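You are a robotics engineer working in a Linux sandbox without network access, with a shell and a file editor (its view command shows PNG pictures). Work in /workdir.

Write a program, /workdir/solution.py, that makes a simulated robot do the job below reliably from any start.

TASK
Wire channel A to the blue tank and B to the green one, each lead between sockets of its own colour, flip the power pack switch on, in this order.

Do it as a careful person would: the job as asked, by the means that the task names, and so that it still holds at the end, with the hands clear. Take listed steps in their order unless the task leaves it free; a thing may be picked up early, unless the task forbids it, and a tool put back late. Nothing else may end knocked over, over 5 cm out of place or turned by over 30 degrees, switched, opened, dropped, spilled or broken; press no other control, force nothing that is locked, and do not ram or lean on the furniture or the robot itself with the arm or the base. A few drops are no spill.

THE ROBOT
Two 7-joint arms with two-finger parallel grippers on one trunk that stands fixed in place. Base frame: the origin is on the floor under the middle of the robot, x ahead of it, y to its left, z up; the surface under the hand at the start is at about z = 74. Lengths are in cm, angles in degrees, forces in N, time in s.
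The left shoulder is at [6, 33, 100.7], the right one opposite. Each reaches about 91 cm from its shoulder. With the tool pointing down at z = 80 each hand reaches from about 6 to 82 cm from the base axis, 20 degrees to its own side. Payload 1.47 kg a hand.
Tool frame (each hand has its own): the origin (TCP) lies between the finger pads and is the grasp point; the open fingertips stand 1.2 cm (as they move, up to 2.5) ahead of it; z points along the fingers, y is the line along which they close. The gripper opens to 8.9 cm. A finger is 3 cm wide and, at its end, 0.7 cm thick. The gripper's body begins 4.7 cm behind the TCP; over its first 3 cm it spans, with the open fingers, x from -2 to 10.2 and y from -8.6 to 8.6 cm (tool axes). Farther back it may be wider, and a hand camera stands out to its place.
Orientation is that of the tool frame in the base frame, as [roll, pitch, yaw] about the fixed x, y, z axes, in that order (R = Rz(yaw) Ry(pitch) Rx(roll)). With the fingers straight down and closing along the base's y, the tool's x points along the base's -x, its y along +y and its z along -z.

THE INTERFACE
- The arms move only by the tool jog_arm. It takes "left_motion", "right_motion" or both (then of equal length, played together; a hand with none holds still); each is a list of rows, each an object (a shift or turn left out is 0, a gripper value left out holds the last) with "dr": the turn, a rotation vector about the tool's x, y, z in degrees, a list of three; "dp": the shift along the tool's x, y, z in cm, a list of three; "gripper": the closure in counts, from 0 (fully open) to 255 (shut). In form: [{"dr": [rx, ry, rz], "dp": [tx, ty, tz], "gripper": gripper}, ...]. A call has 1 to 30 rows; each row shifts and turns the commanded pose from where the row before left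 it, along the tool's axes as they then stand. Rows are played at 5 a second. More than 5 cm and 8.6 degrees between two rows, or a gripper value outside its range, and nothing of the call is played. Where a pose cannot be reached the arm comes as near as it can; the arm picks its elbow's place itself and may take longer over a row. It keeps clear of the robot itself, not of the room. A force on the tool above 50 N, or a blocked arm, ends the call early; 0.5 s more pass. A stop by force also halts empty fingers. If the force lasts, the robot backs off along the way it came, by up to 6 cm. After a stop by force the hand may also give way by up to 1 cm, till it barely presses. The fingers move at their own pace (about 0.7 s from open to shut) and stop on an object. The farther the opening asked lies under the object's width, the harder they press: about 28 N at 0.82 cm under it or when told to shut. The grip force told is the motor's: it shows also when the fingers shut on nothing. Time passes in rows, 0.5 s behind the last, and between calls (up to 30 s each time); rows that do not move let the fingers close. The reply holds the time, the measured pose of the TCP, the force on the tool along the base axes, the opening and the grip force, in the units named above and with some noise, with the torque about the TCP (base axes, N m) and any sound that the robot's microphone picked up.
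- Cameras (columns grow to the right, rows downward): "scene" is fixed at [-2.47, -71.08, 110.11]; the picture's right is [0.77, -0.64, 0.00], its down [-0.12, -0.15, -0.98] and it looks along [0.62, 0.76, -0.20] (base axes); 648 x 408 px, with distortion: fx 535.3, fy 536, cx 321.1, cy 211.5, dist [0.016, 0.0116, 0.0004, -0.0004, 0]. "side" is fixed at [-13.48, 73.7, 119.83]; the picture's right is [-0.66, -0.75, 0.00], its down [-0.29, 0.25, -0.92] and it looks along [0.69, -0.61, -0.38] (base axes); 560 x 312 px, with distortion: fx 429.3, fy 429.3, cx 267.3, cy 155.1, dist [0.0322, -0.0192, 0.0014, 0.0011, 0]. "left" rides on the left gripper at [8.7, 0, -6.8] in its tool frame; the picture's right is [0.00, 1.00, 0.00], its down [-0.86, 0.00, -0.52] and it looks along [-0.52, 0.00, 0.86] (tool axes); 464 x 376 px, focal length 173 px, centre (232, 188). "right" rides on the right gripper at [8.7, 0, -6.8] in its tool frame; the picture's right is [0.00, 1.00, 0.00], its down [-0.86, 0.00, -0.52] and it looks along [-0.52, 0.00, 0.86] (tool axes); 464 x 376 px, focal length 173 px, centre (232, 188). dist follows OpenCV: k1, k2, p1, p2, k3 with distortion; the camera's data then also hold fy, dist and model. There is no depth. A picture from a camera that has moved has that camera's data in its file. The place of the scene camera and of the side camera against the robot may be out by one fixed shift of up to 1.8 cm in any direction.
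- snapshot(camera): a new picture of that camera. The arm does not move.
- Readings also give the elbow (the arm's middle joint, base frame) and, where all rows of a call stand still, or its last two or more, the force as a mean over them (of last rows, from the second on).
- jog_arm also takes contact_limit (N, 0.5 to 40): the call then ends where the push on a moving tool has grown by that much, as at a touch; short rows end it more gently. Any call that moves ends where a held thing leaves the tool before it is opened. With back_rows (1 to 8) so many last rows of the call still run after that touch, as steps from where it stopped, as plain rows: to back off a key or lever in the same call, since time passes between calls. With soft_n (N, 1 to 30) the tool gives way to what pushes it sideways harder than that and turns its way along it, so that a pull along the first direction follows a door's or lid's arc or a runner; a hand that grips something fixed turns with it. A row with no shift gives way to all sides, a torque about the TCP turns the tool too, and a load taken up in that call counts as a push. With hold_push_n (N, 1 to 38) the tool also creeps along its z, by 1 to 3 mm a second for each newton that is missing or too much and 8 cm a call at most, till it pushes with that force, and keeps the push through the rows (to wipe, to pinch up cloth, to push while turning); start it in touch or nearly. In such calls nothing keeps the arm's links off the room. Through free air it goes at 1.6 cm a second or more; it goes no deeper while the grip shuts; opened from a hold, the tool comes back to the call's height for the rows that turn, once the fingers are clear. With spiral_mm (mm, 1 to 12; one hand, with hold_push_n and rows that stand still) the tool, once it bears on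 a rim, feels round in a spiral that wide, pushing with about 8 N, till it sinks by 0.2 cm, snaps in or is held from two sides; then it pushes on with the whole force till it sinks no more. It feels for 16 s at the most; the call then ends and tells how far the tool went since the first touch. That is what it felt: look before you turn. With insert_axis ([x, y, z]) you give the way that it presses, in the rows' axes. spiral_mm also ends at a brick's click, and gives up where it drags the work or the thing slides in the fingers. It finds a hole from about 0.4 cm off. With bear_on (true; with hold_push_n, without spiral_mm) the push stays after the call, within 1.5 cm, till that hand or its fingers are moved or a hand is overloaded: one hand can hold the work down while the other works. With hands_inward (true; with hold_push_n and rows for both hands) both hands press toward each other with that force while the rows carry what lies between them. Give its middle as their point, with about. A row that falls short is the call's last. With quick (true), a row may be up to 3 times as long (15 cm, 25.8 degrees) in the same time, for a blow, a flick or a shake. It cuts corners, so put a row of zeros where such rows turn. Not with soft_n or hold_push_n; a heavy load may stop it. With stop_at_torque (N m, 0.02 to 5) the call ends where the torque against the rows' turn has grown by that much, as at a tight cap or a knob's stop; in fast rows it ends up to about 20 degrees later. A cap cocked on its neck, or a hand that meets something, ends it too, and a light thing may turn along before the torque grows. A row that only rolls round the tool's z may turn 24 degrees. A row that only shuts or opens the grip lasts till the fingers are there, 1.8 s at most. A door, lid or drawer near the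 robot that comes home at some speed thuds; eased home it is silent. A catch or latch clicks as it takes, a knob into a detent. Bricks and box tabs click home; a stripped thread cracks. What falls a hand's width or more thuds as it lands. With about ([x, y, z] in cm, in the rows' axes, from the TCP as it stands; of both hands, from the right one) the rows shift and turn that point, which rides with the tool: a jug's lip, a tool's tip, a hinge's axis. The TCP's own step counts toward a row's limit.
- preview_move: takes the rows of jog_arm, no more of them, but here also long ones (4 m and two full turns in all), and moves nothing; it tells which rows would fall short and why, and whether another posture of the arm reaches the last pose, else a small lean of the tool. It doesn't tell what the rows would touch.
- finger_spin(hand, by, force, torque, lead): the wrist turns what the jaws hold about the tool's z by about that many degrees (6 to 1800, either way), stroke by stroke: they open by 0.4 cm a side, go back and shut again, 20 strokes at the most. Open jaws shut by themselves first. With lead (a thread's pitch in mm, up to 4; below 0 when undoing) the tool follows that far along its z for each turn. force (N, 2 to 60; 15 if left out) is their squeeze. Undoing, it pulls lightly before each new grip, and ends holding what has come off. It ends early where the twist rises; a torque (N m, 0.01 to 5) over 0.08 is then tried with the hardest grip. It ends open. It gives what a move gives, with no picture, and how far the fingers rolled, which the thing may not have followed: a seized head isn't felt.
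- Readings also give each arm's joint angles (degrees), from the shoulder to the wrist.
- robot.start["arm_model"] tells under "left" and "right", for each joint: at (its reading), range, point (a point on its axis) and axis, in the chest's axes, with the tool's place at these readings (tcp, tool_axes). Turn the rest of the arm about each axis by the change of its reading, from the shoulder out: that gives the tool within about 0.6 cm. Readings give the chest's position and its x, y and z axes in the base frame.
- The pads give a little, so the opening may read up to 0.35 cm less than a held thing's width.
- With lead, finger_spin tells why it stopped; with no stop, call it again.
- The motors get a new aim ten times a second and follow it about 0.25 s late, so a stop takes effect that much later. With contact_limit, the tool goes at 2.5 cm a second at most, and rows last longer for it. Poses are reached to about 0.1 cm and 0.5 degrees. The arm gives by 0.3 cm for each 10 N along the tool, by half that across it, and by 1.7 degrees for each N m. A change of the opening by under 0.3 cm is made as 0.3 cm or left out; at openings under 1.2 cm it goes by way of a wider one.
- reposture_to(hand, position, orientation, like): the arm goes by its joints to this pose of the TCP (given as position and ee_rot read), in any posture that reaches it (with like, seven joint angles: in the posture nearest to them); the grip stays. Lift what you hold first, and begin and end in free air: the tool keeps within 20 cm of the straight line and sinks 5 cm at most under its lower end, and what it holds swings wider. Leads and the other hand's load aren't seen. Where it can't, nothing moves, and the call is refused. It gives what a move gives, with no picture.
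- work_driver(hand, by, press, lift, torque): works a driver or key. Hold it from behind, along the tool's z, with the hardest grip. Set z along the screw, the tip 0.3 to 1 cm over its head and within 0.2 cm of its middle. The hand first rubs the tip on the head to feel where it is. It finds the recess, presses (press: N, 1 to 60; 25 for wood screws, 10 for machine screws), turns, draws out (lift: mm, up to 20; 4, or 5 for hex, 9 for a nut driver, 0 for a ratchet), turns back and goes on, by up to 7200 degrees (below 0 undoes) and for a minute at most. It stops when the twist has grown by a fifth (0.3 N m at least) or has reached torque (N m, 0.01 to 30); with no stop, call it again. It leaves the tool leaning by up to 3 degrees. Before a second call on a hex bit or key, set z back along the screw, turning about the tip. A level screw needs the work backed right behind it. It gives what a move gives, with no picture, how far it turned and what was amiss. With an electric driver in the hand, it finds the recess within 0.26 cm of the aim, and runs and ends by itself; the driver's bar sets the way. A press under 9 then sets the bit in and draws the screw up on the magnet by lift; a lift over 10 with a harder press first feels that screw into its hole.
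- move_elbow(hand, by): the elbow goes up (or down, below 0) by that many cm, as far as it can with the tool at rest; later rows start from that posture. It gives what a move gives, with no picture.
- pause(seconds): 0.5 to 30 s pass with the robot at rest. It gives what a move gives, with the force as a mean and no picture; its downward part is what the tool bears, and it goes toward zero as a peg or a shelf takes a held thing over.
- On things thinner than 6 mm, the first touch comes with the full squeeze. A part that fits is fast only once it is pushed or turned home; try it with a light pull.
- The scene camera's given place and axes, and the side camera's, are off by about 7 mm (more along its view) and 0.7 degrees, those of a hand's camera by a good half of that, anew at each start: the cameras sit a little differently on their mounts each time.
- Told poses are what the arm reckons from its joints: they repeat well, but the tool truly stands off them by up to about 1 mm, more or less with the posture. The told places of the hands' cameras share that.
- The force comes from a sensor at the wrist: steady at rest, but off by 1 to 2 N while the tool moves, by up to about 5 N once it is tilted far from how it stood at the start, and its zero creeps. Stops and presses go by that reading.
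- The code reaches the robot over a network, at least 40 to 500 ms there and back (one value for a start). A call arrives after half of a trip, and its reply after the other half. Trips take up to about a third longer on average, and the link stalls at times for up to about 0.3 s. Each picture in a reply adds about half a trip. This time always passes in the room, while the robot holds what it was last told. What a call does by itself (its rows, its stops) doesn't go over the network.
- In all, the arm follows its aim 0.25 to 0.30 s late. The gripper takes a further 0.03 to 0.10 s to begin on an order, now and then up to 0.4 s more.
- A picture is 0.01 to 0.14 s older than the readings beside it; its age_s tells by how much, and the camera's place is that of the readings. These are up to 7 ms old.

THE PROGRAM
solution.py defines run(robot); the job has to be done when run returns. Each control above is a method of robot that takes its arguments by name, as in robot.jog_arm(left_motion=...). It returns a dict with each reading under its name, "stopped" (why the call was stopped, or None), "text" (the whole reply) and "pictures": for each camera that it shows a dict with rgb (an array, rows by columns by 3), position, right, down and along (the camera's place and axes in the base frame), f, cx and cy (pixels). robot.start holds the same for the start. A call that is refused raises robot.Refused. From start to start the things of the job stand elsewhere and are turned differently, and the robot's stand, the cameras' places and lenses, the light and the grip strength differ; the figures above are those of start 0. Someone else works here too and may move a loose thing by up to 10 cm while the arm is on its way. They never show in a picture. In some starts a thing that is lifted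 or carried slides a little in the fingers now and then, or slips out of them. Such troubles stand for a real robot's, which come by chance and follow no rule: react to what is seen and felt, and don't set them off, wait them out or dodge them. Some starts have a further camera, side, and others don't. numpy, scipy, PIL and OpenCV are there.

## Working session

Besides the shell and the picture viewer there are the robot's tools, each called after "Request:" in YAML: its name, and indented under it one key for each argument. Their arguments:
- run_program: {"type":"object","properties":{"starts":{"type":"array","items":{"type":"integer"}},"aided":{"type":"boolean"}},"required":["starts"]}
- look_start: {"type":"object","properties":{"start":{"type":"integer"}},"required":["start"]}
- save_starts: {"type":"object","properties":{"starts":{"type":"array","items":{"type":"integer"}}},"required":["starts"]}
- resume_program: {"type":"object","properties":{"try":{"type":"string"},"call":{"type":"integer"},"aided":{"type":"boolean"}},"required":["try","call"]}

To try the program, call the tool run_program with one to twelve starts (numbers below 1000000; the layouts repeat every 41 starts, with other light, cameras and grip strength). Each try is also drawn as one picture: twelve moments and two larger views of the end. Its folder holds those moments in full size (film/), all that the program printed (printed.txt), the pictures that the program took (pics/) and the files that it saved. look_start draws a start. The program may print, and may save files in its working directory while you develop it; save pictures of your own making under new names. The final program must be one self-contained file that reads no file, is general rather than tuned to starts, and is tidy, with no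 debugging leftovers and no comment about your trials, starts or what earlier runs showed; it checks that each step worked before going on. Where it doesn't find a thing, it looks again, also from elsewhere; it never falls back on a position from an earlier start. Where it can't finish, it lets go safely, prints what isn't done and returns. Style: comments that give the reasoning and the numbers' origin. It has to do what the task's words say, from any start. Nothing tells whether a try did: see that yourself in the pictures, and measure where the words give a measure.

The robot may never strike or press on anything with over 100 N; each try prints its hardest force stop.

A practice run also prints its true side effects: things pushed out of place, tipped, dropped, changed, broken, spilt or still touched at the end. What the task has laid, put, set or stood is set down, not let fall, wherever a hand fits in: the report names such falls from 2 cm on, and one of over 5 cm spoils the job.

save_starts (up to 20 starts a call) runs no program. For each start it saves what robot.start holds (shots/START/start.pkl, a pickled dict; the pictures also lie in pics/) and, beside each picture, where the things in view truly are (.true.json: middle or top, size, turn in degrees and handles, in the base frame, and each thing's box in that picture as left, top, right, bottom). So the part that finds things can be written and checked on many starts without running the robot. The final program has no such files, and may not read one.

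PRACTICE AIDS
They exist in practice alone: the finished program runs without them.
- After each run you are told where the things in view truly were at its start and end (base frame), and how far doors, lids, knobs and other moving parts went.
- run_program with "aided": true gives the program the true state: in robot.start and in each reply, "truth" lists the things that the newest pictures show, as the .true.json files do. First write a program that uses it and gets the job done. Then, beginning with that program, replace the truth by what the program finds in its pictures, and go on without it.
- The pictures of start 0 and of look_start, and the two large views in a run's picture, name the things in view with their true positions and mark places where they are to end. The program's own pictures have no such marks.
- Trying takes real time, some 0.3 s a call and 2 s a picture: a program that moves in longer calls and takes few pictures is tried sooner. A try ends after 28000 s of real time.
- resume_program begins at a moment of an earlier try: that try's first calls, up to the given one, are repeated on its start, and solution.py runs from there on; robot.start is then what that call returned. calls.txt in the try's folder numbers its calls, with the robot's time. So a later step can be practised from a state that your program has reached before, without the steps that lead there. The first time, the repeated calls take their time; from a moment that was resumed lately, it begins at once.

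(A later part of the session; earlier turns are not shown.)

View /workdir/view/a.png

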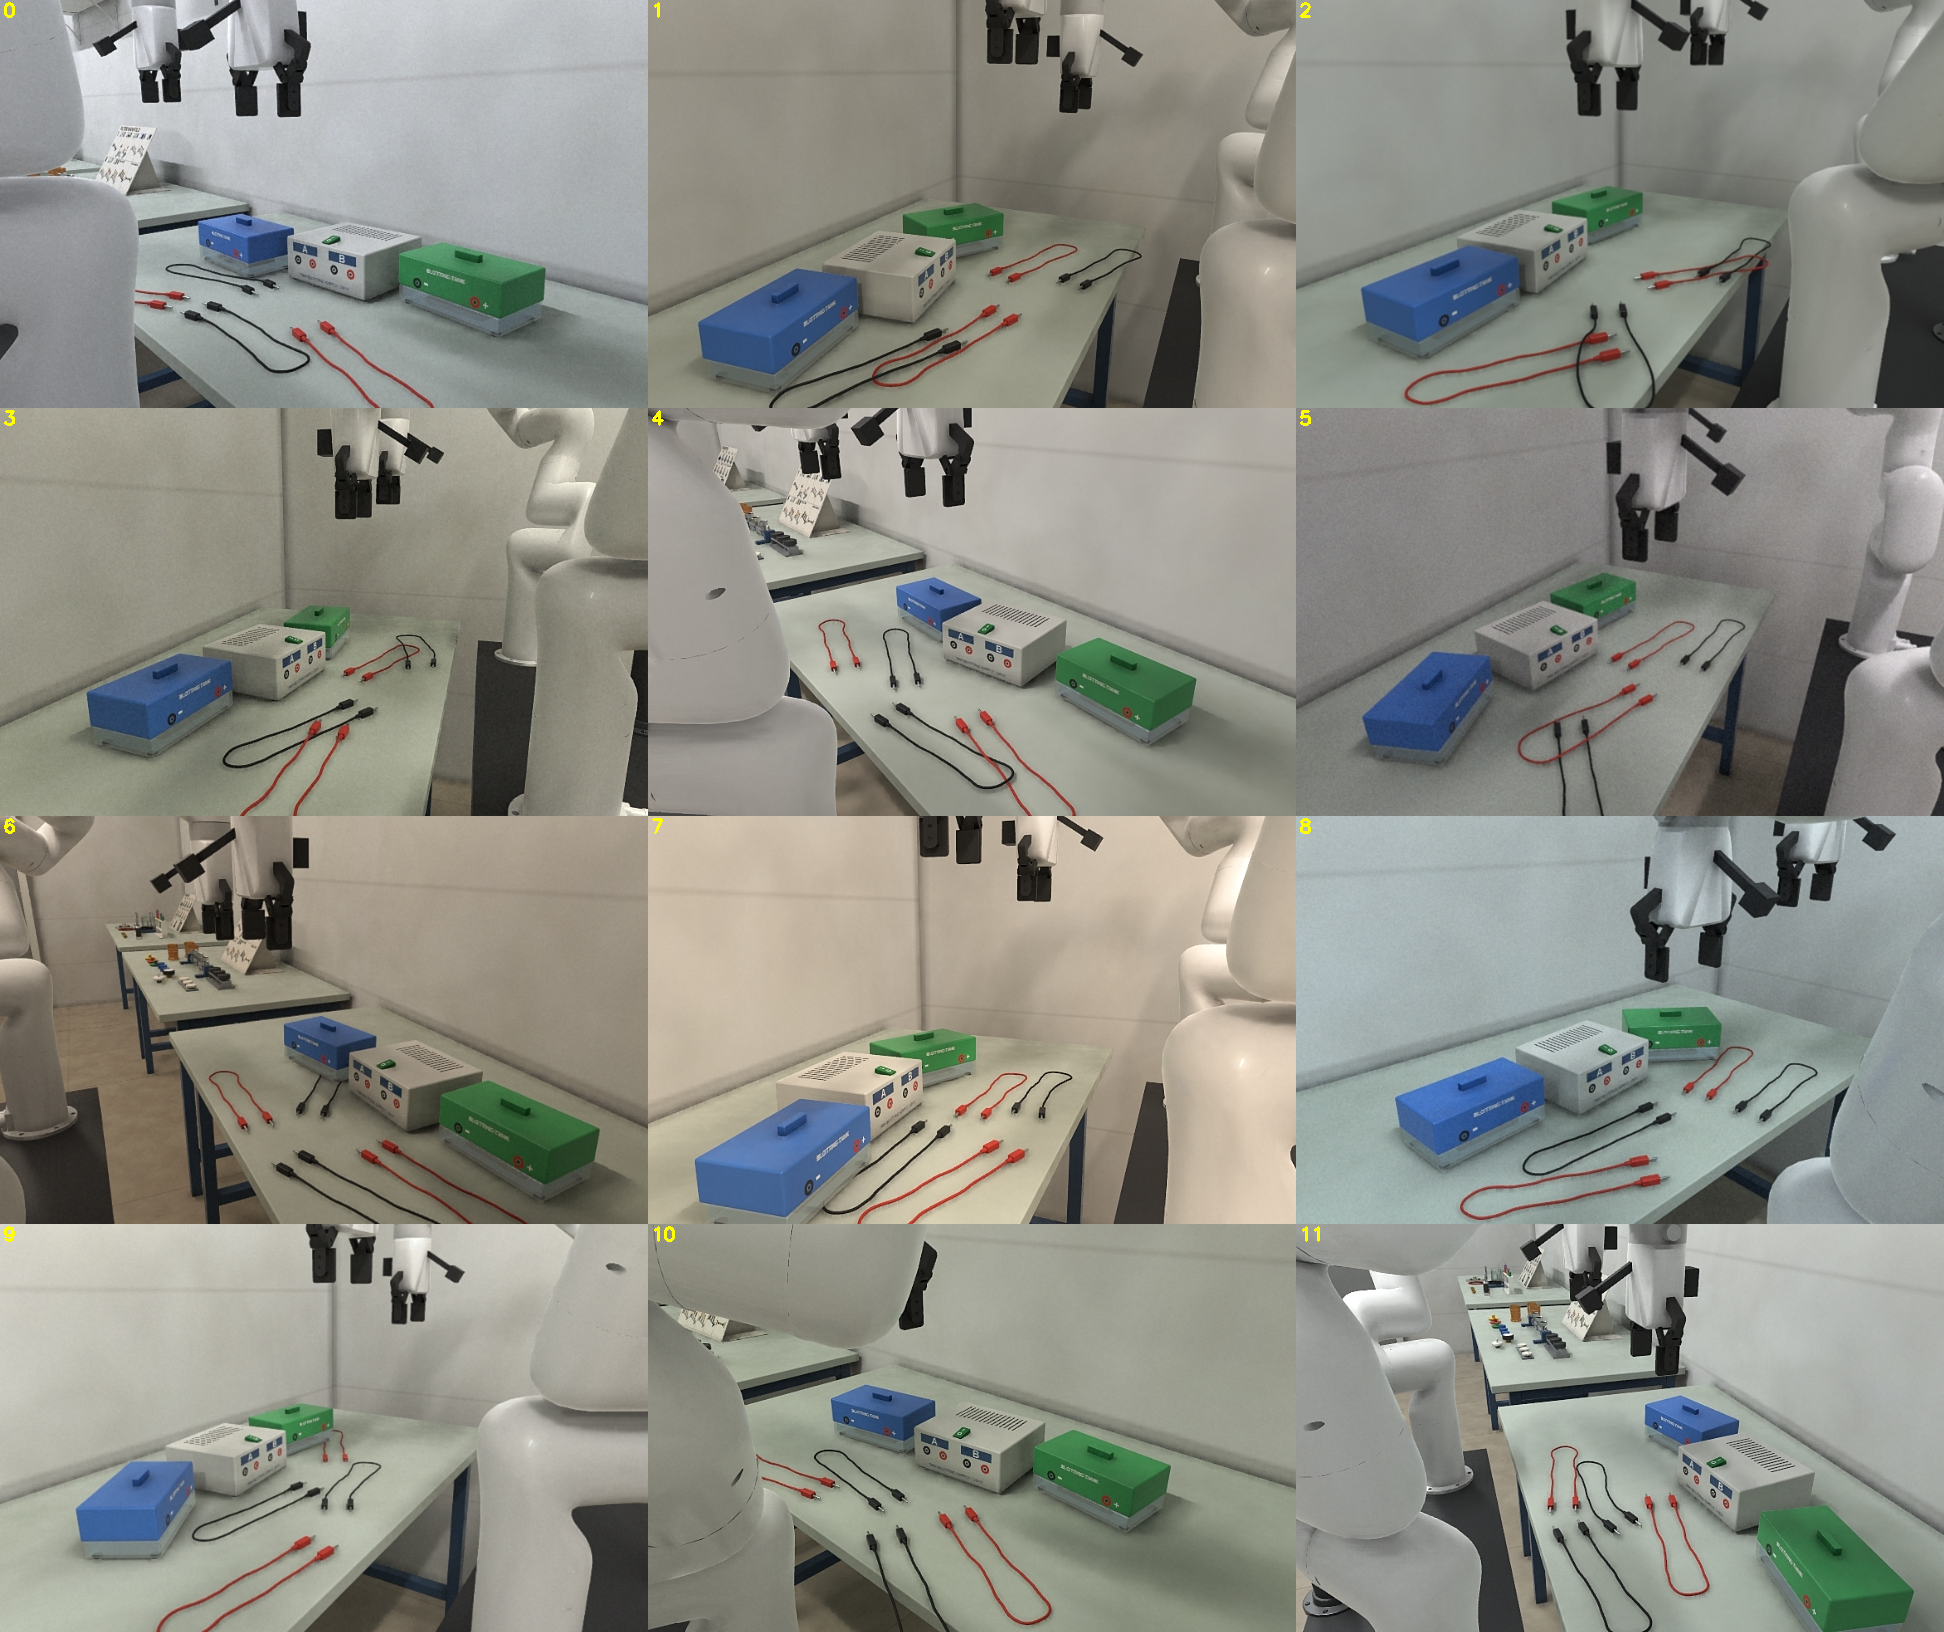

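View /workdir/view/b.png

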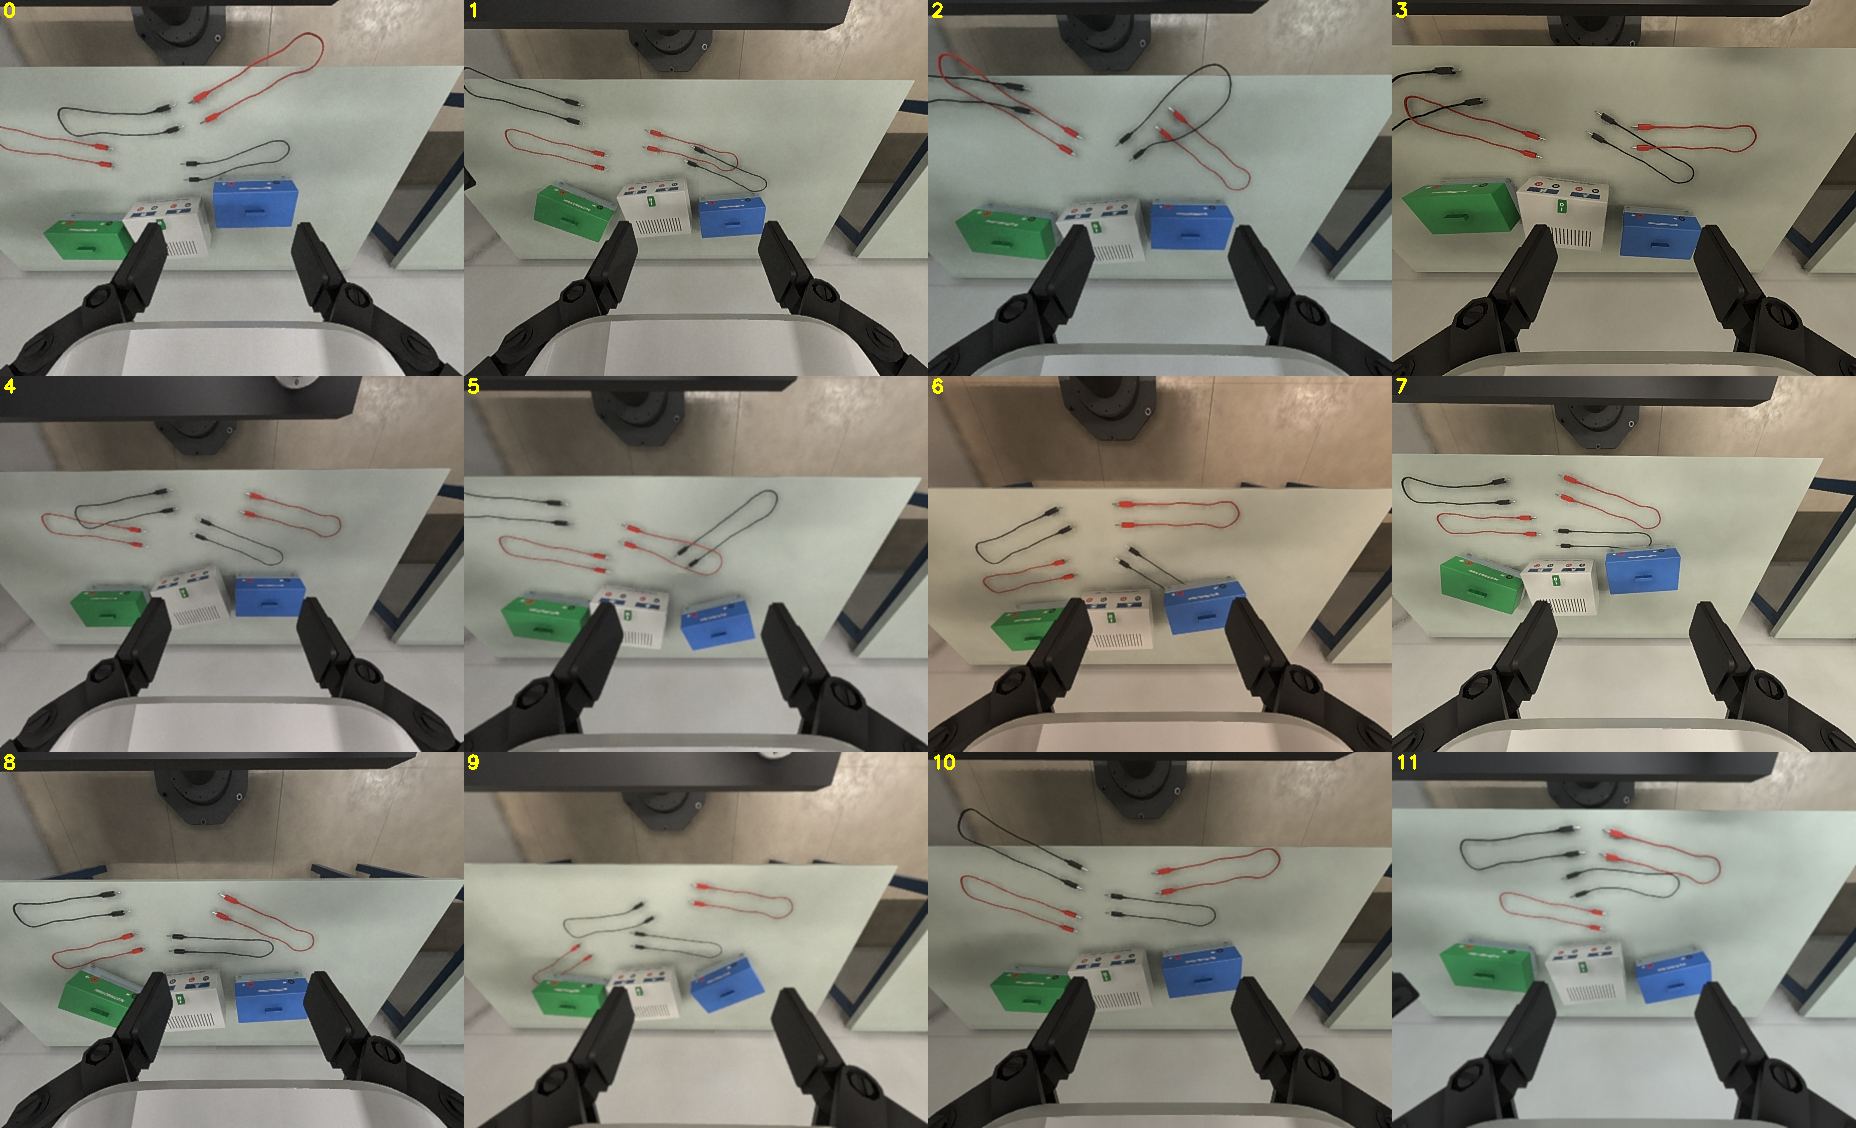

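```bash
cd /workdir; cat > dev/stats.py <<'E'
import json,glob,pickle,numpy as np
from scipy.spatial.transform import Rotation as Rot
np.set_printoptions(precision=2,suppress=True,linewidth=200)
for s in range(20):
    seen={}
    for f in glob.glob(f'shots/{s}/pics/*.true.json'):
        for t in json.load(open(f))['things']:
            seen[(t['name'],tuple(t['centre']))]=t
    st=pickle.load(open(f'shots/{s}/start.pkl','rb'))
    o=[]
    for h in ('left','right'):
        R=Rot.from_euler('xyz',st[h+'_ee_rot'],degrees=True).as_matrix(); p=st['pictures'][h]
        o.append((R.T@(p['position']-st[h+'_position']),R.T@p['along'],p['f'],p['cx'],p['cy']))
    print(s,list(st['pictures']),st['left_position'],st['right_position'],st['chest position'],*o[0],'|',*o[1][:3])
    print('   ',[(t['name'][:9],t['centre'],t.get('yaw',t.get('axis')),t.get('size',t.get('now'))) for k,t in seen.items() if 'plug' not in k[0] and 'lead' not in k[0]])
    print('   ',[(t['name'][0],*t['centre']) for k,t in seen.items() if 'plug' in k[0]],{tuple(t['size']) for k,t in seen.items() if 'plug' in k[0]})
E
python3 dev/stats.py; python3 -c "
import cv2
a=cv2.imread('shots/0/pics/000_scene.png')[200:350,170:560]
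cv2.imwrite('view/a.png',cv2.resize(a,None,fx=4,fy=4,interpolation=cv2.INTER_CUBIC))"
```

```text
0 ['scene', 'right', 'left', 'side'] [38.99, 25.06, 111.56] [36.92, -13.11, 109.52] [-0.0, -0.0, 100.7] [ 8.68 -0.01 -6.75] [-0.52  0.    0.86] 173.0 232.0 188.0 | [ 8.64  0.06 -6.92] [-0.52  0.    0.86] 173.0
    [('power pac', [63.2, 5.7, 83.4], [-0.11, 0.99, 0.0], -12.0), ('blue blot', [58.9, 31.2, 79.3], -88.0, [21.4, 12.2, 10.6])]
    [('r', 32.8, 17.8, 74.6), ('r', 37.3, 20.0, 74.6), ('b', 49.1, 13.7, 74.6), ('b', 54.1, 13.9, 74.6), ('b', 35.0, 9.7, 74.6), ('b', 39.9, 10.9, 74.6), ('r', 44.3, -8.5, 74.6), ('r', 49.3, -9.4, 74.6)] {(1.2, 1.2, 5.7)}
1 ['scene', 'right', 'left', 'side'] [36.88, 13.34, 118.74] [35.74, -16.16, 110.77] [-0.0, -0.0, 100.69] [ 8.6  -0.01 -6.59] [-0.52 -0.    0.86] 173.0 232.0 188.0 | [ 8.62  0.1  -6.9 ] [-0.52 -0.    0.86] 173.0
    [('power pac', [58.5, -0.2, 83.4], [-0.11, 0.99, 0.0], -12.0)]
    [('r', 40.3, 1.2, 74.6), ('r', 45.1, -0.3, 74.6), ('b', 45.3, 14.0, 74.6), ('b', 49.9, 11.8, 74.6), ('b', 32.4, -19.5, 74.6), ('b', 37.2, -20.9, 74.6), ('r', 46.7, -16.4, 74.6), ('r', 51.6, -17.8, 74.6)] {(1.2, 1.2, 5.7)}
2 ['scene', 'right', 'left', 'side'] [37.04, 27.74, 110.1] [37.56, -10.95, 116.1] [0.01, 0.01, 100.7] [ 8.64 -0.   -6.77] [-0.52 -0.    0.86] 173.0 232.0 188.0 | [ 8.59  0.09 -6.94] [-0.52 -0.    0.86] 173.0
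    [('power pac', [60.3, 10.9, 83.4], [-0.11, 0.99, 0.0], -12.0), ('blue blot', [63.5, 35.5, 79.3], -91.0, [21.4, 12.2, 10.6])]
    [('r', 34.6, 31.5, 74.6), ('r', 38.6, 28.4, 74.6), ('b', 40.1, 18.6, 74.6), ('b', 44.1, 21.6, 74.6), ('b', 29.0, -2.7, 74.6), ('b', 33.6, -3.0, 74.6), ('r', 38.6, 6.6, 74.6), ('r', 42.8, 4.1, 74.6)] {(1.2, 1.2, 5.7)}
3 ['scene', 'right', 'left', 'side'] [36.5, 14.33, 110.05] [36.49, -14.15, 112.19] [-0.02, 0.01, 100.7] [ 8.63 -0.02 -6.74] [-0.52 -0.    0.86] 173.0 232.0 188.0 | [ 8.62  0.11 -6.91] [-0.52 -0.    0.86] 173.0
    [('power pac', [53.0, -0.4, 83.4], [0.14, 0.99, 0.0], -12.0), ('green blo', [56.5, -26.8, 79.3], -87.0, [21.4, 12.2, 10.6]), ('power pac', [59.6, -1.4, 78.6], -98.0, [21.0, 18.0, 9.2]), ('blue blot', [66.5, 24.2, 79.3], -95.0, [21.4, 12.2, 10.6])]
    [('r', 36.7, 18.5, 74.6), ('r', 41.7, 18.5, 74.6), ('b', 34.8, 10.1, 74.6), ('b', 39.1, 7.6, 74.6), ('b', 26.1, -21.2, 74.6), ('b', 31.6, -18.0, 74.6), ('r', 38.9, -7.3, 74.6), ('r', 43.6, -9.2, 74.6)] {(1.2, 1.2, 5.7)}
4 ['scene', 'right', 'left', 'side'] [33.57, 20.18, 116.49] [37.83, -10.09, 115.74] [0.02, -0.01, 100.71] [ 8.66 -0.02 -6.76] [-0.52  0.    0.86] 173.0 232.0 188.0 | [ 8.58  0.11 -6.94] [-0.52  0.    0.86] 173.0
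    [('power pac', [59.1, 5.1, 83.4], [-0.25, 0.97, 0.0], -12.0)]
    [('r', 33.0, 25.8, 74.6), ('r', 37.8, 24.4, 74.6), ('b', 40.1, 11.8, 74.6), ('b', 44.6, 9.8, 74.6), ('b', 31.8, 1.4, 74.6), ('b', 36.7, 2.3, 74.6), ('r', 42.5, -8.7, 74.6), ('r', 47.3, -9.5, 74.6)] {(1.2, 1.2, 5.7)}
5 ['scene', 'right', 'left', 'side'] [36.91, 27.9, 111.81] [49.52, -9.1, 114.38] [0.02, -0.02, 100.7] [ 8.64  0.01 -6.74] [-0.52 -0.    0.85] 173.0 232.0 188.0 | [ 8.51  0.11 -6.74] [-0.52 -0.    0.85] 173.0
    [('power pac', [66.4, 8.8, 83.4], [0.18, 0.98, 0.0], -12.0), ('green blo', [73.0, -17.9, 79.3], -102.0, [21.4, 12.2, 10.6])]
    [('r', 44.0, 11.5, 74.6), ('r', 48.7, 9.7, 74.6), ('b', 50.8, 24.1, 74.6), ('b', 54.8, 27.1, 74.6), ('b', 37.6, -5.7, 74.6), ('b', 42.6, -6.2, 74.6), ('r', 52.3, 1.0, 74.6), ('r', 57.2, -0.1, 74.6)] {(1.2, 1.2, 5.7)}
6 ['scene', 'right', 'left', 'side'] [39.66, 23.82, 109.89] [38.81, -4.85, 112.39] [-0.0, 0.01, 100.71] [ 8.66  0.   -6.75] [-0.52 -0.    0.86] 173.0 232.0 188.0 | [ 8.59  0.08 -6.98] [-0.52 -0.    0.86] 173.0
    [('power pac', [68.4, 10.6, 83.4], [-0.05, 1.0, 0.0], -12.0), ('blue blot', [68.5, 36.9, 79.3], -78.0, [21.4, 12.2, 10.6])]
    [('r', 40.2, 15.6, 74.6), ('r', 45.2, 15.6, 74.6), ('b', 52.4, 16.7, 74.6), ('b', 56.3, 13.6, 74.6), ('b', 41.7, -1.5, 74.6), ('b', 46.4, 0.4, 74.6), ('r', 56.0, -4.0, 74.6), ('r', 60.9, -2.7, 74.6)] {(1.2, 1.2, 5.7)}
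7 ['scene', 'right', 'left', 'side'] [36.5, 14.17, 118.54] [35.11, -17.38, 114.34] [0.0, -0.01, 100.72] [ 8.66  0.01 -6.75] [-0.52 -0.    0.86] 173.0 232.0 188.0 | [ 8.6   0.09 -6.92] [-0.52 -0.    0.86] 173.0
    [('power pac', [58.8, -5.7, 83.4], [-0.02, 1.0, 0.0], -12.0)]
    [('r', 32.3, -0.2, 74.6), ('r', 37.0, -1.8, 74.6), ('b', 46.7, -4.4, 74.6), ('b', 51.7, -4.6, 74.6), ('b', 33.0, -18.4, 74.6), ('b', 38.3, -18.9, 74.6), ('r', 42.7, -14.2, 74.6), ('r', 47.7, -13.8, 74.6)] {(1.2, 1.2, 5.7)}
8 ['scene', 'right', 'left', 'side'] [36.26, 14.75, 109.37] [36.89, -13.2, 114.93] [-0.0, 0.0, 100.7] [ 8.69 -0.01 -6.75] [-0.52  0.    0.86] 173.0 232.0 188.0 | [ 8.63  0.09 -6.93] [-0.52  0.    0.86] 173.0
    [('power pac', [66.6, -0.1, 83.4], [-0.12, 0.99, 0.0], -12.0)]
    [('r', 41.0, 13.7, 74.6), ('r', 45.5, 11.5, 74.6), ('b', 51.7, -1.0, 74.6), ('b', 56.7, -1.4, 74.6), ('b', 39.7, -15.2, 74.6), ('b', 44.7, -14.6, 74.6), ('r', 51.4, -14.3, 74.6), ('r', 56.3, -12.9, 74.6)] {(1.2, 1.2, 5.7)}
9 ['scene', 'right', 'left', 'side'] [34.54, 18.44, 116.49] [41.35, -20.82, 109.2] [-0.0, -0.01, 100.7] [ 8.65  0.02 -6.73] [-0.52 -0.    0.86] 173.0 232.0 188.0 | [ 8.55  0.09 -6.82] [-0.52 -0.    0.86] 173.0
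    [('power pac', [68.1, -0.5, 83.4], [-0.12, 0.99, 0.0], -12.0)]
    [('r', 37.2, 18.9, 74.6), ('r', 42.1, 18.1, 74.6), ('b', 52.2, -0.6, 74.6), ('b', 57.1, -1.4, 74.6), ('b', 42.7, 1.4, 74.6), ('b', 47.0, 3.9, 74.6), ('r', 57.3, -22.3, 74.6), ('r', 61.5, -19.5, 74.6)] {(1.2, 1.2, 5.7)}
10 ['scene', 'right', 'left', 'side'] [37.95, 9.63, 112.64] [33.02, -21.04, 113.81] [-0.01, -0.0, 100.71] [ 8.65 -0.01 -6.74] [-0.52 -0.    0.86] 173.0 232.0 188.0 | [ 8.61  0.08 -6.91] [-0.52 -0.    0.86] 173.0
    [('power pac', [62.8, -5.4, 83.4], [-0.14, 0.99, 0.0], -12.0), ('blue blot', [64.8, 21.7, 79.3], -79.0, [21.4, 12.2, 10.6])]
    [('r', 37.2, 10.1, 74.6), ('r', 42.2, 11.0, 74.6), ('b', 43.4, -2.1, 74.6), ('b', 48.3, -2.8, 74.6), ('b', 36.0, -10.3, 74.6), ('b', 40.5, -12.5, 74.6), ('r', 48.5, -14.8, 74.6), ('r', 53.1, -16.7, 74.6)] {(1.2, 1.2, 5.7)}
11 ['scene', 'right', 'left', 'side'] [35.18, 17.23, 114.56] [38.43, -7.62, 110.32] [0.0, 0.0, 100.69] [ 8.64 -0.01 -6.75] [-0.52  0.    0.86] 173.0 232.0 188.0 | [ 8.6   0.1  -6.93] [-0.52 -0.    0.86] 173.0
    [('power pac', [58.1, 5.8, 83.4], [-0.12, 0.99, 0.0], -12.0), ('green blo', [61.6, -22.8, 79.3], -98.0, [21.4, 12.2, 10.6]), ('power pac', [64.7, 6.6, 78.6], -83.0, [21.0, 18.0, 9.2])]
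    [('r', 26.3, 14.9, 74.6), ('r', 31.2, 13.8, 74.6), ('b', 35.6, 3.6, 74.6), ('b', 40.4, 5.2, 74.6), ('b', 25.6, 4.6, 74.6), ('b', 30.6, 5.2, 74.6), ('r', 45.6, 9.9, 74.6), ('r', 50.5, 9.0, 74.6)] {(1.2, 1.2, 5.7)}
12 ['scene', 'right', 'left', 'side'] [37.33, 12.05, 112.92] [34.16, -19.18, 117.13] [0.02, 0.0, 100.69] [ 8.74 -0.04 -6.68] [-0.52 -0.    0.86] 173.0 232.0 188.0 | [ 8.63  0.08 -6.91] [-0.52 -0.    0.86] 173.0
    [('power pac', [64.1, -9.8, 83.4], [-0.09, 1.0, 0.0], -12.0), ('blue blot', [63.8, 16.9, 79.3], -77.0, [21.4, 12.2, 10.6])]
    [('r', 36.8, -3.9, 74.6), ('r', 41.6, -5.2, 74.6), ('b', 47.2, 1.7, 74.6), ('b', 52.0, 0.4, 74.6), ('b', 39.2, -26.3, 74.6), ('b', 43.6, -28.6, 74.6), ('r', 52.7, -17.6, 74.6), ('r', 57.7, -17.8, 74.6)] {(1.2, 1.2, 5.7)}
13 ['scene', 'right', 'left', 'side'] [33.5, 20.33, 113.26] [38.07, -9.12, 110.37] [0.0, 0.01, 100.69] [ 8.66  0.01 -6.76] [-0.52  0.    0.86] 173.0 232.0 188.0 | [ 8.6   0.08 -6.93] [-0.52  0.    0.86] 173.0
    [('power pac', [67.7, 4.6, 83.4], [0.08, 1.0, 0.0], -12.0)]
    [('r', 36.7, 20.2, 74.6), ('r', 40.9, 17.5, 74.6), ('b', 53.8, 8.3, 74.6), ('b', 58.2, 5.9, 74.6), ('b', 39.0, -4.8, 74.6), ('b', 43.9, -5.7, 74.6), ('r', 54.4, -9.1, 74.6), ('r', 59.3, -9.5, 74.6)] {(1.2, 1.2, 5.7)}
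14 ['scene', 'right', 'left', 'side'] [35.55, 16.44, 115.22] [37.98, -9.48, 112.48] [-0.01, -0.0, 100.71] [ 8.67 -0.01 -6.74] [-0.52 -0.    0.86] 173.0 232.0 188.0 | [ 8.59  0.09 -6.96] [-0.52 -0.    0.86] 173.0
    [('power pac', [67.2, 5.4, 83.4], [0.09, 1.0, 0.0], -12.0)]
    [('r', 43.3, 4.4, 74.6), ('r', 48.3, 4.2, 74.6), ('b', 52.5, 10.0, 74.6), ('b', 57.5, 9.8, 74.6), ('b', 38.7, -7.9, 74.6), ('b', 43.3, -5.9, 74.6), ('r', 51.1, -11.9, 74.6), ('r', 55.6, -9.8, 74.6)] {(1.2, 1.2, 5.7)}
15 ['scene', 'right', 'left', 'side'] [34.88, 17.76, 112.01] [36.76, -13.67, 115.02] [0.0, -0.0, 100.69] [ 8.66 -0.02 -6.76] [-0.52 -0.    0.86] 173.0 232.0 188.0 | [ 8.62  0.06 -6.92] [-0.52  0.    0.85] 173.0
    [('power pac', [52.1, 0.5, 83.4], [0.03, 1.0, 0.0], -12.0), ('blue blot', [54.8, 26.1, 79.3], -69.0, [21.4, 12.2, 10.6]), ('power pac', [58.8, 0.3, 78.6], -92.0, [21.0, 18.0, 9.2])]
    [('r', 29.0, 8.2, 74.6), ('r', 33.5, 5.7, 74.6), ('b', 40.5, 5.7, 74.6), ('b', 40.3, 10.6, 74.6), ('b', 27.8, -10.1, 74.6), ('b', 32.7, -8.9, 74.6), ('r', 43.7, -18.3, 74.6), ('r', 48.3, -16.3, 74.6)] {(1.2, 1.2, 5.7)}
16 ['scene', 'right', 'left', 'side'] [38.35, 7.96, 109.61] [35.16, -17.29, 110.86] [0.01, -0.0, 100.71] [ 8.65 -0.02 -6.78] [-0.52  0.    0.86] 173.0 232.0 188.0 | [ 8.61  0.12 -6.93] [-0.52  0.    0.86] 173.0
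    [('power pac', [57.6, -4.5, 83.4], [-0.01, 1.0, 0.0], -12.0), ('blue blot', [56.7, 22.4, 79.3], -90.0, [21.4, 12.2, 10.6]), ('power pac', [64.3, -4.5, 78.6], -89.0, [21.0, 18.0, 9.2]), ('green blo', [64.3, -29.3, 79.3], -77.0, [21.4, 12.2, 10.6])]
    [('r', 36.5, -2.7, 74.6), ('r', 41.8, -2.5, 74.6), ('b', 46.1, 0.7, 74.6), ('b', 50.9, -0.6, 74.6), ('b', 35.1, -23.9, 74.6), ('b', 40.1, -22.0, 74.6), ('r', 39.1, -12.2, 74.6), ('r', 42.4, -11.8, 74.6)] {(1.2, 1.2, 5.7)}
17 ['scene', 'right', 'left', 'side'] [35.97, 15.48, 109.22] [35.9, -15.63, 111.44] [-0.01, -0.01, 100.68] [ 8.65  0.   -6.76] [-0.52 -0.    0.86] 173.0 232.0 188.0 | [ 8.6   0.08 -6.93] [-0.52  0.    0.86] 173.0
    [('power pac', [59.0, 0.4, 83.4], [-0.15, 0.99, 0.0], -12.0), ('blue blot', [55.8, 26.5, 79.3], -78.0, [21.4, 12.2, 10.6]), ('green blo', [58.6, -24.3, 79.3], -107.0, [21.4, 12.2, 10.6]), ('power pac', [65.6, 1.4, 78.6], -81.0, [21.0, 18.0, 9.2])]
    [('r', 28.7, 7.0, 74.6), ('r', 33.6, 7.8, 74.6), ('b', 36.7, 15.9, 74.6), ('b', 40.9, 13.2, 74.6), ('b', 29.6, -4.9, 74.6), ('b', 33.9, -2.2, 74.6), ('r', 40.9, -4.8, 74.6), ('r', 45.4, -6.9, 74.6)] {(1.2, 1.2, 5.7)}
18 ['scene', 'right', 'left', 'side'] [36.48, 14.42, 112.25] [34.59, -18.34, 118.11] [0.02, -0.0, 100.71] [ 8.67 -0.03 -6.77] [-0.52 -0.    0.85] 173.0 232.0 188.0 | [ 8.61  0.08 -6.89] [-0.52 -0.    0.85] 173.0
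    [('power pac', [66.3, -0.8, 83.4], [0.04, 1.0, 0.0], -12.0)]
    [('r', 38.8, 8.4, 74.6), ('r', 43.7, 7.5, 74.6), ('b', 48.0, 12.8, 74.6), ('b', 53.0, 12.2, 74.6), ('b', 40.1, -11.1, 74.6), ('b', 46.5, -10.6, 74.6), ('r', 55.4, 3.7, 74.6), ('r', 60.3, 3.2, 74.6)] {(1.2, 1.2, 5.7)}
19 ['scene', 'right', 'left', 'side'] [36.09, 15.14, 112.03] [34.73, -18.12, 117.3] [0.0, -0.01, 100.71] [ 8.65 -0.03 -6.76] [-0.52  0.    0.86] 173.0 232.0 188.0 | [ 8.62  0.06 -6.94] [-0.52  0.    0.86] 173.0
    [('power pac', [69.9, -0.4, 83.4], [0.03, 1.0, 0.0], -12.0)]
    [('r', 34.9, 1.7, 74.6), ('r', 39.9, 2.0, 74.6), ('b', 48.7, 4.0, 74.6), ('b', 53.0, 1.6, 74.6), ('b', 37.0, -10.7, 74.6), ('b', 41.6, -11.3, 74.6), ('r', 48.0, -7.3, 74.6), ('r', 52.9, -8.9, 74.6)] {(1.2, 1.2, 5.7)}
```

View /workdir/view/a.png

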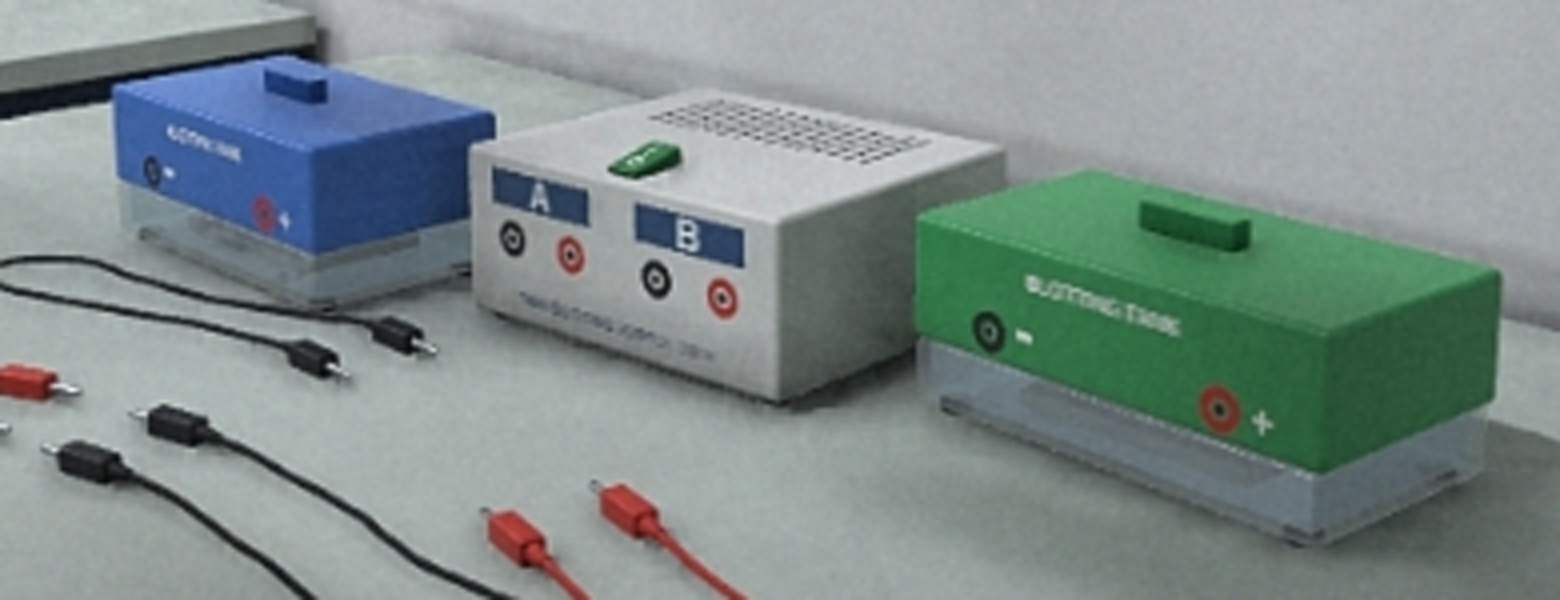

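```bash
cd /workdir; cat > dev/base.py <<'E'
import time,pickle
import numpy as np, cv2
from scipy.spatial.transform import Rotation as Rot
np.set_printoptions(precision=2,suppress=True,linewidth=200)
def frame(yaw,tilt,roll=0):
    """camera on far side; yaw = heading of tool x; tilt = fingers lean ahead"""
    return Rot.from_euler('ZYX',[yaw,-tilt,180+roll],degrees=True).as_matrix()
class B:
    def __init__(s,robot):
        s.r=robot; s.last=robot.start; s.log=[]
    def pose(s,h):
        return np.array(s.last[h+'_position'],float),Rot.from_euler('xyz',s.last[h+'_ee_rot'],degrees=True).as_matrix()
    def rows(s,h,p,R,g=None,step=4.0,turn=8.0,n=None):
        p0,R0=s.pose(h)
        p=p0 if p is None else np.array(p,float); R=R0 if R is None else R
        rv=Rot.from_matrix(R0.T@R).as_rotvec(degrees=True)
        n=n or max(1,int(np.ceil(max(np.linalg.norm(p-p0)/step,np.linalg.norm(rv)/turn))))
        out=[];Rc=R0;dR=Rot.from_rotvec(rv/n,degrees=True).as_matrix()
        for i in range(n):
            r={'dp':list(map(float,Rc.T@(p-p0)/n)),'dr':list(map(float,rv/n))}
            if g is not None:r['gripper']=g
            out.append(r);Rc=Rc@dR
        return out
    def jog(s,h,rows,quiet=False,**k):
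        for i in range(0,len(rows),30):
            t=time.time();s.last=s.r.jog_arm(**{h+'_motion':rows[i:i+30]},**k)
            l=s.last
            if not quiet: print('jog',h,len(rows),'real %.1f'%(time.time()-t),'t',l['time_s'],l[h+'_position'],l[h+'_ee_rot'],'F',l[h+'_contact_force'],'op',l[h+'_opening'],l[h+'_grip_force'],l[h+'_joint angles'],l['stopped'],list(l.get('pictures',{})))
            if l['stopped']:break
        return s.last
    def move(s,h,p=None,R=None,g=None,step=4.0,**k):
        return s.jog(h,s.rows(h,p,R,g,step),**k)
    def snap(s,c,tag=''):
        t=time.time();r=s.r.snapshot(camera=c)
        d={k:v for k,v in s.last.items() if k not in('pictures','text','arm_model')}
        d.update({k:v for k,v in r.items() if k!='pictures'});d['pic']=r['pictures'][c];d['cam']=c;d['tag']=tag
        s.log.append(d);print('snap',len(s.log)-1,c,tag,'real %.1f'%(time.time()-t))
        return d
    def save(s): pickle.dump(s.log,open('log.pkl','wb'))
E
cat > dev/e1.py <<'E'
def run(robot):
    b=B(robot)
    try:
        d=b.snap('left');print({k:v for k,v in robot.snapshot(camera='left').items() if k not in('pictures','truth')})
        b.move('right',[35,-35,105],frame(90,0))
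        print(b.last['text'],list(b.last))
        b.move('right',[35,-35,105],frame(0,20))
        b.move('left',[38,25,105],frame(-90,0))
        b.move('left',[38,20,105],frame(0,20))
        b.snap('left')
        for y in (22,-4):
            for p,yaw,tilt in [([42,y,85],0,70),([44,y,80],0,65),([44,y+6,82],-30,60)]:
                p=np.array(p)+([3,0,0] if y<0 else [-2,0,0])
                b.move('left',p,frame(yaw,tilt));b.snap('left')
        b.move('left',[45,0,92],frame(0,30))
        b.move('left',[54,-4,90],frame(0,30));b.snap('left')
        b.move('left',[42,0,90],frame(-90,20));b.snap('left')
        b.move('left',[41.8,-2,81],frame(-90,20));b.snap('left')
        for g in (100,160,200,220,255):
            b.jog('left',[{'gripper':g}]);b.snap('left','g%d'%g)
        b.snap('scene');b.snap('side')
    finally: b.save()
E
cat dev/base.py dev/e1.py > solution.py
```

```text
(no output)
```

Request:
run_program:
  starts: [16]
  aided: true

```text
start 16: the program ran to its end; ended at 37 s after 38 calls; force stops 0; side effects: none; picture: runs/002_start16/film.png
truly, at the start (base frame, cm): red lead middle [41.6, 12.9, 74.2]; red plug middle [36.5, -2.7, 74.6], turned 71.0 degrees; red plug middle [41.8, -2.5, 74.6], turned 87.0 degrees; black lead middle [48.6, 15.7, 74.3]; black plug middle [46.1, 0.7, 74.6], turned 46.0 degrees; black plug middle [50.9, -0.6, 74.6], turned 69.0 degrees; black lead middle [42.9, -37.7, 74.3]; black plug middle [35.1, -23.9, 74.6], turned -66.0 degrees; black plug middle [40.1, -22.0, 74.6], turned 128.0 degrees; red lead middle [41.6, -27.5, 74.3]; red plug middle [39.1, -12.2, 74.6], turned 32.0 degrees; red plug middle [42.4, -11.8, 74.6], turned 69.0 degrees; power pack switch middle [57.6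, -4.5, 83.4], turned to -12.0 degrees (shut -12.0, open 12.0); blue blotting tank middle [56.7, 22.4, 79.3], turned -90.0 degrees; power pack middle [64.3, -4.5, 78.6], turned -89.0 degrees; green blotting tank middle [64.3, -29.3, 79.3], turned -77.0 degrees
truly, at the end (base frame, cm): red lead middle [41.6, 12.9, 74.2]; red plug middle [36.5, -2.7, 74.6], turned 71.0 degrees; red plug middle [41.8, -2.5, 74.6], turned 87.0 degrees; black lead middle [48.6, 15.7, 74.3]; black plug middle [46.1, 0.7, 74.6], turned 46.0 degrees; black plug middle [50.9, -0.6, 74.6], turned 69.0 degrees; black lead middle [42.9, -37.7, 74.3]; black plug middle [35.1, -23.9, 74.6], turned -66.0 degrees; black plug middle [40.1, -22.0, 74.6], turned 128.0 degrees; red lead middle [41.6, -27.5, 74.3]; red plug middle [39.1, -12.2, 74.6], turned 32.0 degrees; red plug middle [42.4, -11.8, 74.6], turned 69.0 degrees; power pack switch middle [57.6, -4.5, 83.4], turned to -12.0 degrees (shut -12.0, open 12.0); power pack middle [64.3, -4.5, 78.6], turned -89.0 degrees; blue blotting tank middle [56.7, 22.4, 79.3], turned -90.0 degrees; green blotting tank middle [64.3, -29.3, 79.3], turned -77.0 degrees
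truly, parts that move: power pack switch turns from -12 (shut) to 12 (open) degrees: -12 at the start, -12 to -12 on the way, -12 at the end
42.0, 22.02, 79.98] [-180.0, -65.2, -0.1] F [0.0, 0.4, -0.2] op 8.88 0.0 [63.9, 2.8, -32.0, 168.2, -145.8, 56.4, 175.5] None []
snap 3 left  real 0.4
jog left 4 real 0.8 t 18.1 [42.0, 24.26, 80.78] [-178.8, -63.1, -12.7] F [0.2, 0.3, -0.2] op 8.88 0.0 [54.1, -5.4, -40.8, 171.0, -175.5, 50.2, 174.3] None []
snap 4 left  real 0.5
jog left 8 real 1.3 t 20.4 [45.03, -4.03, 85.09] [179.6, -69.9, 0.4] F [0.2, 0.6, -0.6] op 8.88 0.0 [73.8, 20.7, -13.0, 131.6, -104.1, 55.2, 152.3] None []
snap 5 left  real 0.4
jog left 2 real 0.7 t 21.7 [47.09, -3.93, 79.99] [180.0, -65.3, 0.2] F [0.2, 0.4, -0.3] op 8.88 0.0 [69.5, 28.5, -12.9, 126.6, -106.7, 49.1, 155.4] None []
snap 6 left  real 0.4
jog left 4 real 0.8 t 23.2 [46.94, 1.94, 82.01] [179.9, -59.8, -29.8] F [0.2, -0.2, 0.3] op 8.88 0.0 [48.1, 13.0, -8.6, 140.5, -166.2, 33.3, 175.1] None []
snap 7 left  real 0.5
jog left 6 real 1.1 t 25.2 [45.05, 0.02, 92.04] [180.0, -30.2, -0.4] F [0.6, 0.4, 0.0] op 8.88 0.1 [57.0, 0.2, -11.9, 132.2, -41.6, 32.0, 77.6] None []
jog left 3 real 0.7 t 26.5 [54.02, -3.93, 89.91] [179.8, -29.9, 0.4] F [0.4, 0.0, 0.2] op 8.88 0.0 [52.2, 18.2, -11.6, 113.8, -33.5, 29.6, 68.9] None []
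snap 8 left  real 0.4
jog left 12 real 1.7 t 29.6 [41.93, -0.0, 90.14] [-179.9, -20.3, -90.1] F [0.3, 0.0, 0.0] op 8.88 0.0 [24.0, 1.1, 13.8, 131.5, 26.1, 37.6, -71.7] None []
snap 9 left  real 0.5
jog left 3 real 0.7 t 30.9 [41.82, -1.98, 80.89] [179.8, -19.7, -90.0] F [-0.1, -0.2, 0.2] op 8.88 0.1 [25.6, 15.0, 16.1, 132.0, 28.5, 23.1, -74.6] None []
snap 10 left  real 0.3
jog left 1 real 0.7 t 32.2 [41.8, -1.95, 80.89] [179.8, -19.7, -89.9] F [0.2, -0.1, -0.2] op 5.41 0.0 [25.6, 15.0, 16.1, 132.1, 28.5, 23.1, -74.6] None []
snap 11 left g100 real 0.3
jog left 1 real 0.6 t 33.3 [41.8, -1.95, 80.89] [179.8, -19.7, -90.0] F [0.0, 0.0, 0.0] op 3.27 0.1 [25.6, 15.0, 16.1, 132.1, 28.5, 23.1, -74.6] None []
snap 12 left g160 real 0.3
jog left 1 real 0.6 t 34.5 [41.8, -1.95, 80.89] [179.8, -19.7, -90.0] F [0.1, -0.1, -0.1] op 1.88 0.1 [25.6, 15.0, 16.1, 132.1, 28.5, 23.1, -74.6] None []
snap 13 left g200 real 0.3
jog left 1 real 0.5 t 35.4 [41.8, -1.95, 80.89] [179.8, -19.7, -90.0] F [0.1, -0.1, -0.2] op 1.19 0.1 [25.6, 15.0, 16.1, 132.1, 28.5, 23.1, -74.6] None []
snap 14 left g220 real 0.5
jog left 1 real 0.6 t 36.5 [41.8, -1.95, 80.89] [179.8, -19.7, -90.0] F [0.1, -0.2, 0.0] op 0.0 22.5 [25.6, 15.0, 16.1, 132.1, 28.5, 23.1, -74.6] None []
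snap 15 left g255 real 0.3
snap 16 scene  real 0.5
snap 17 side  real 0.5
```

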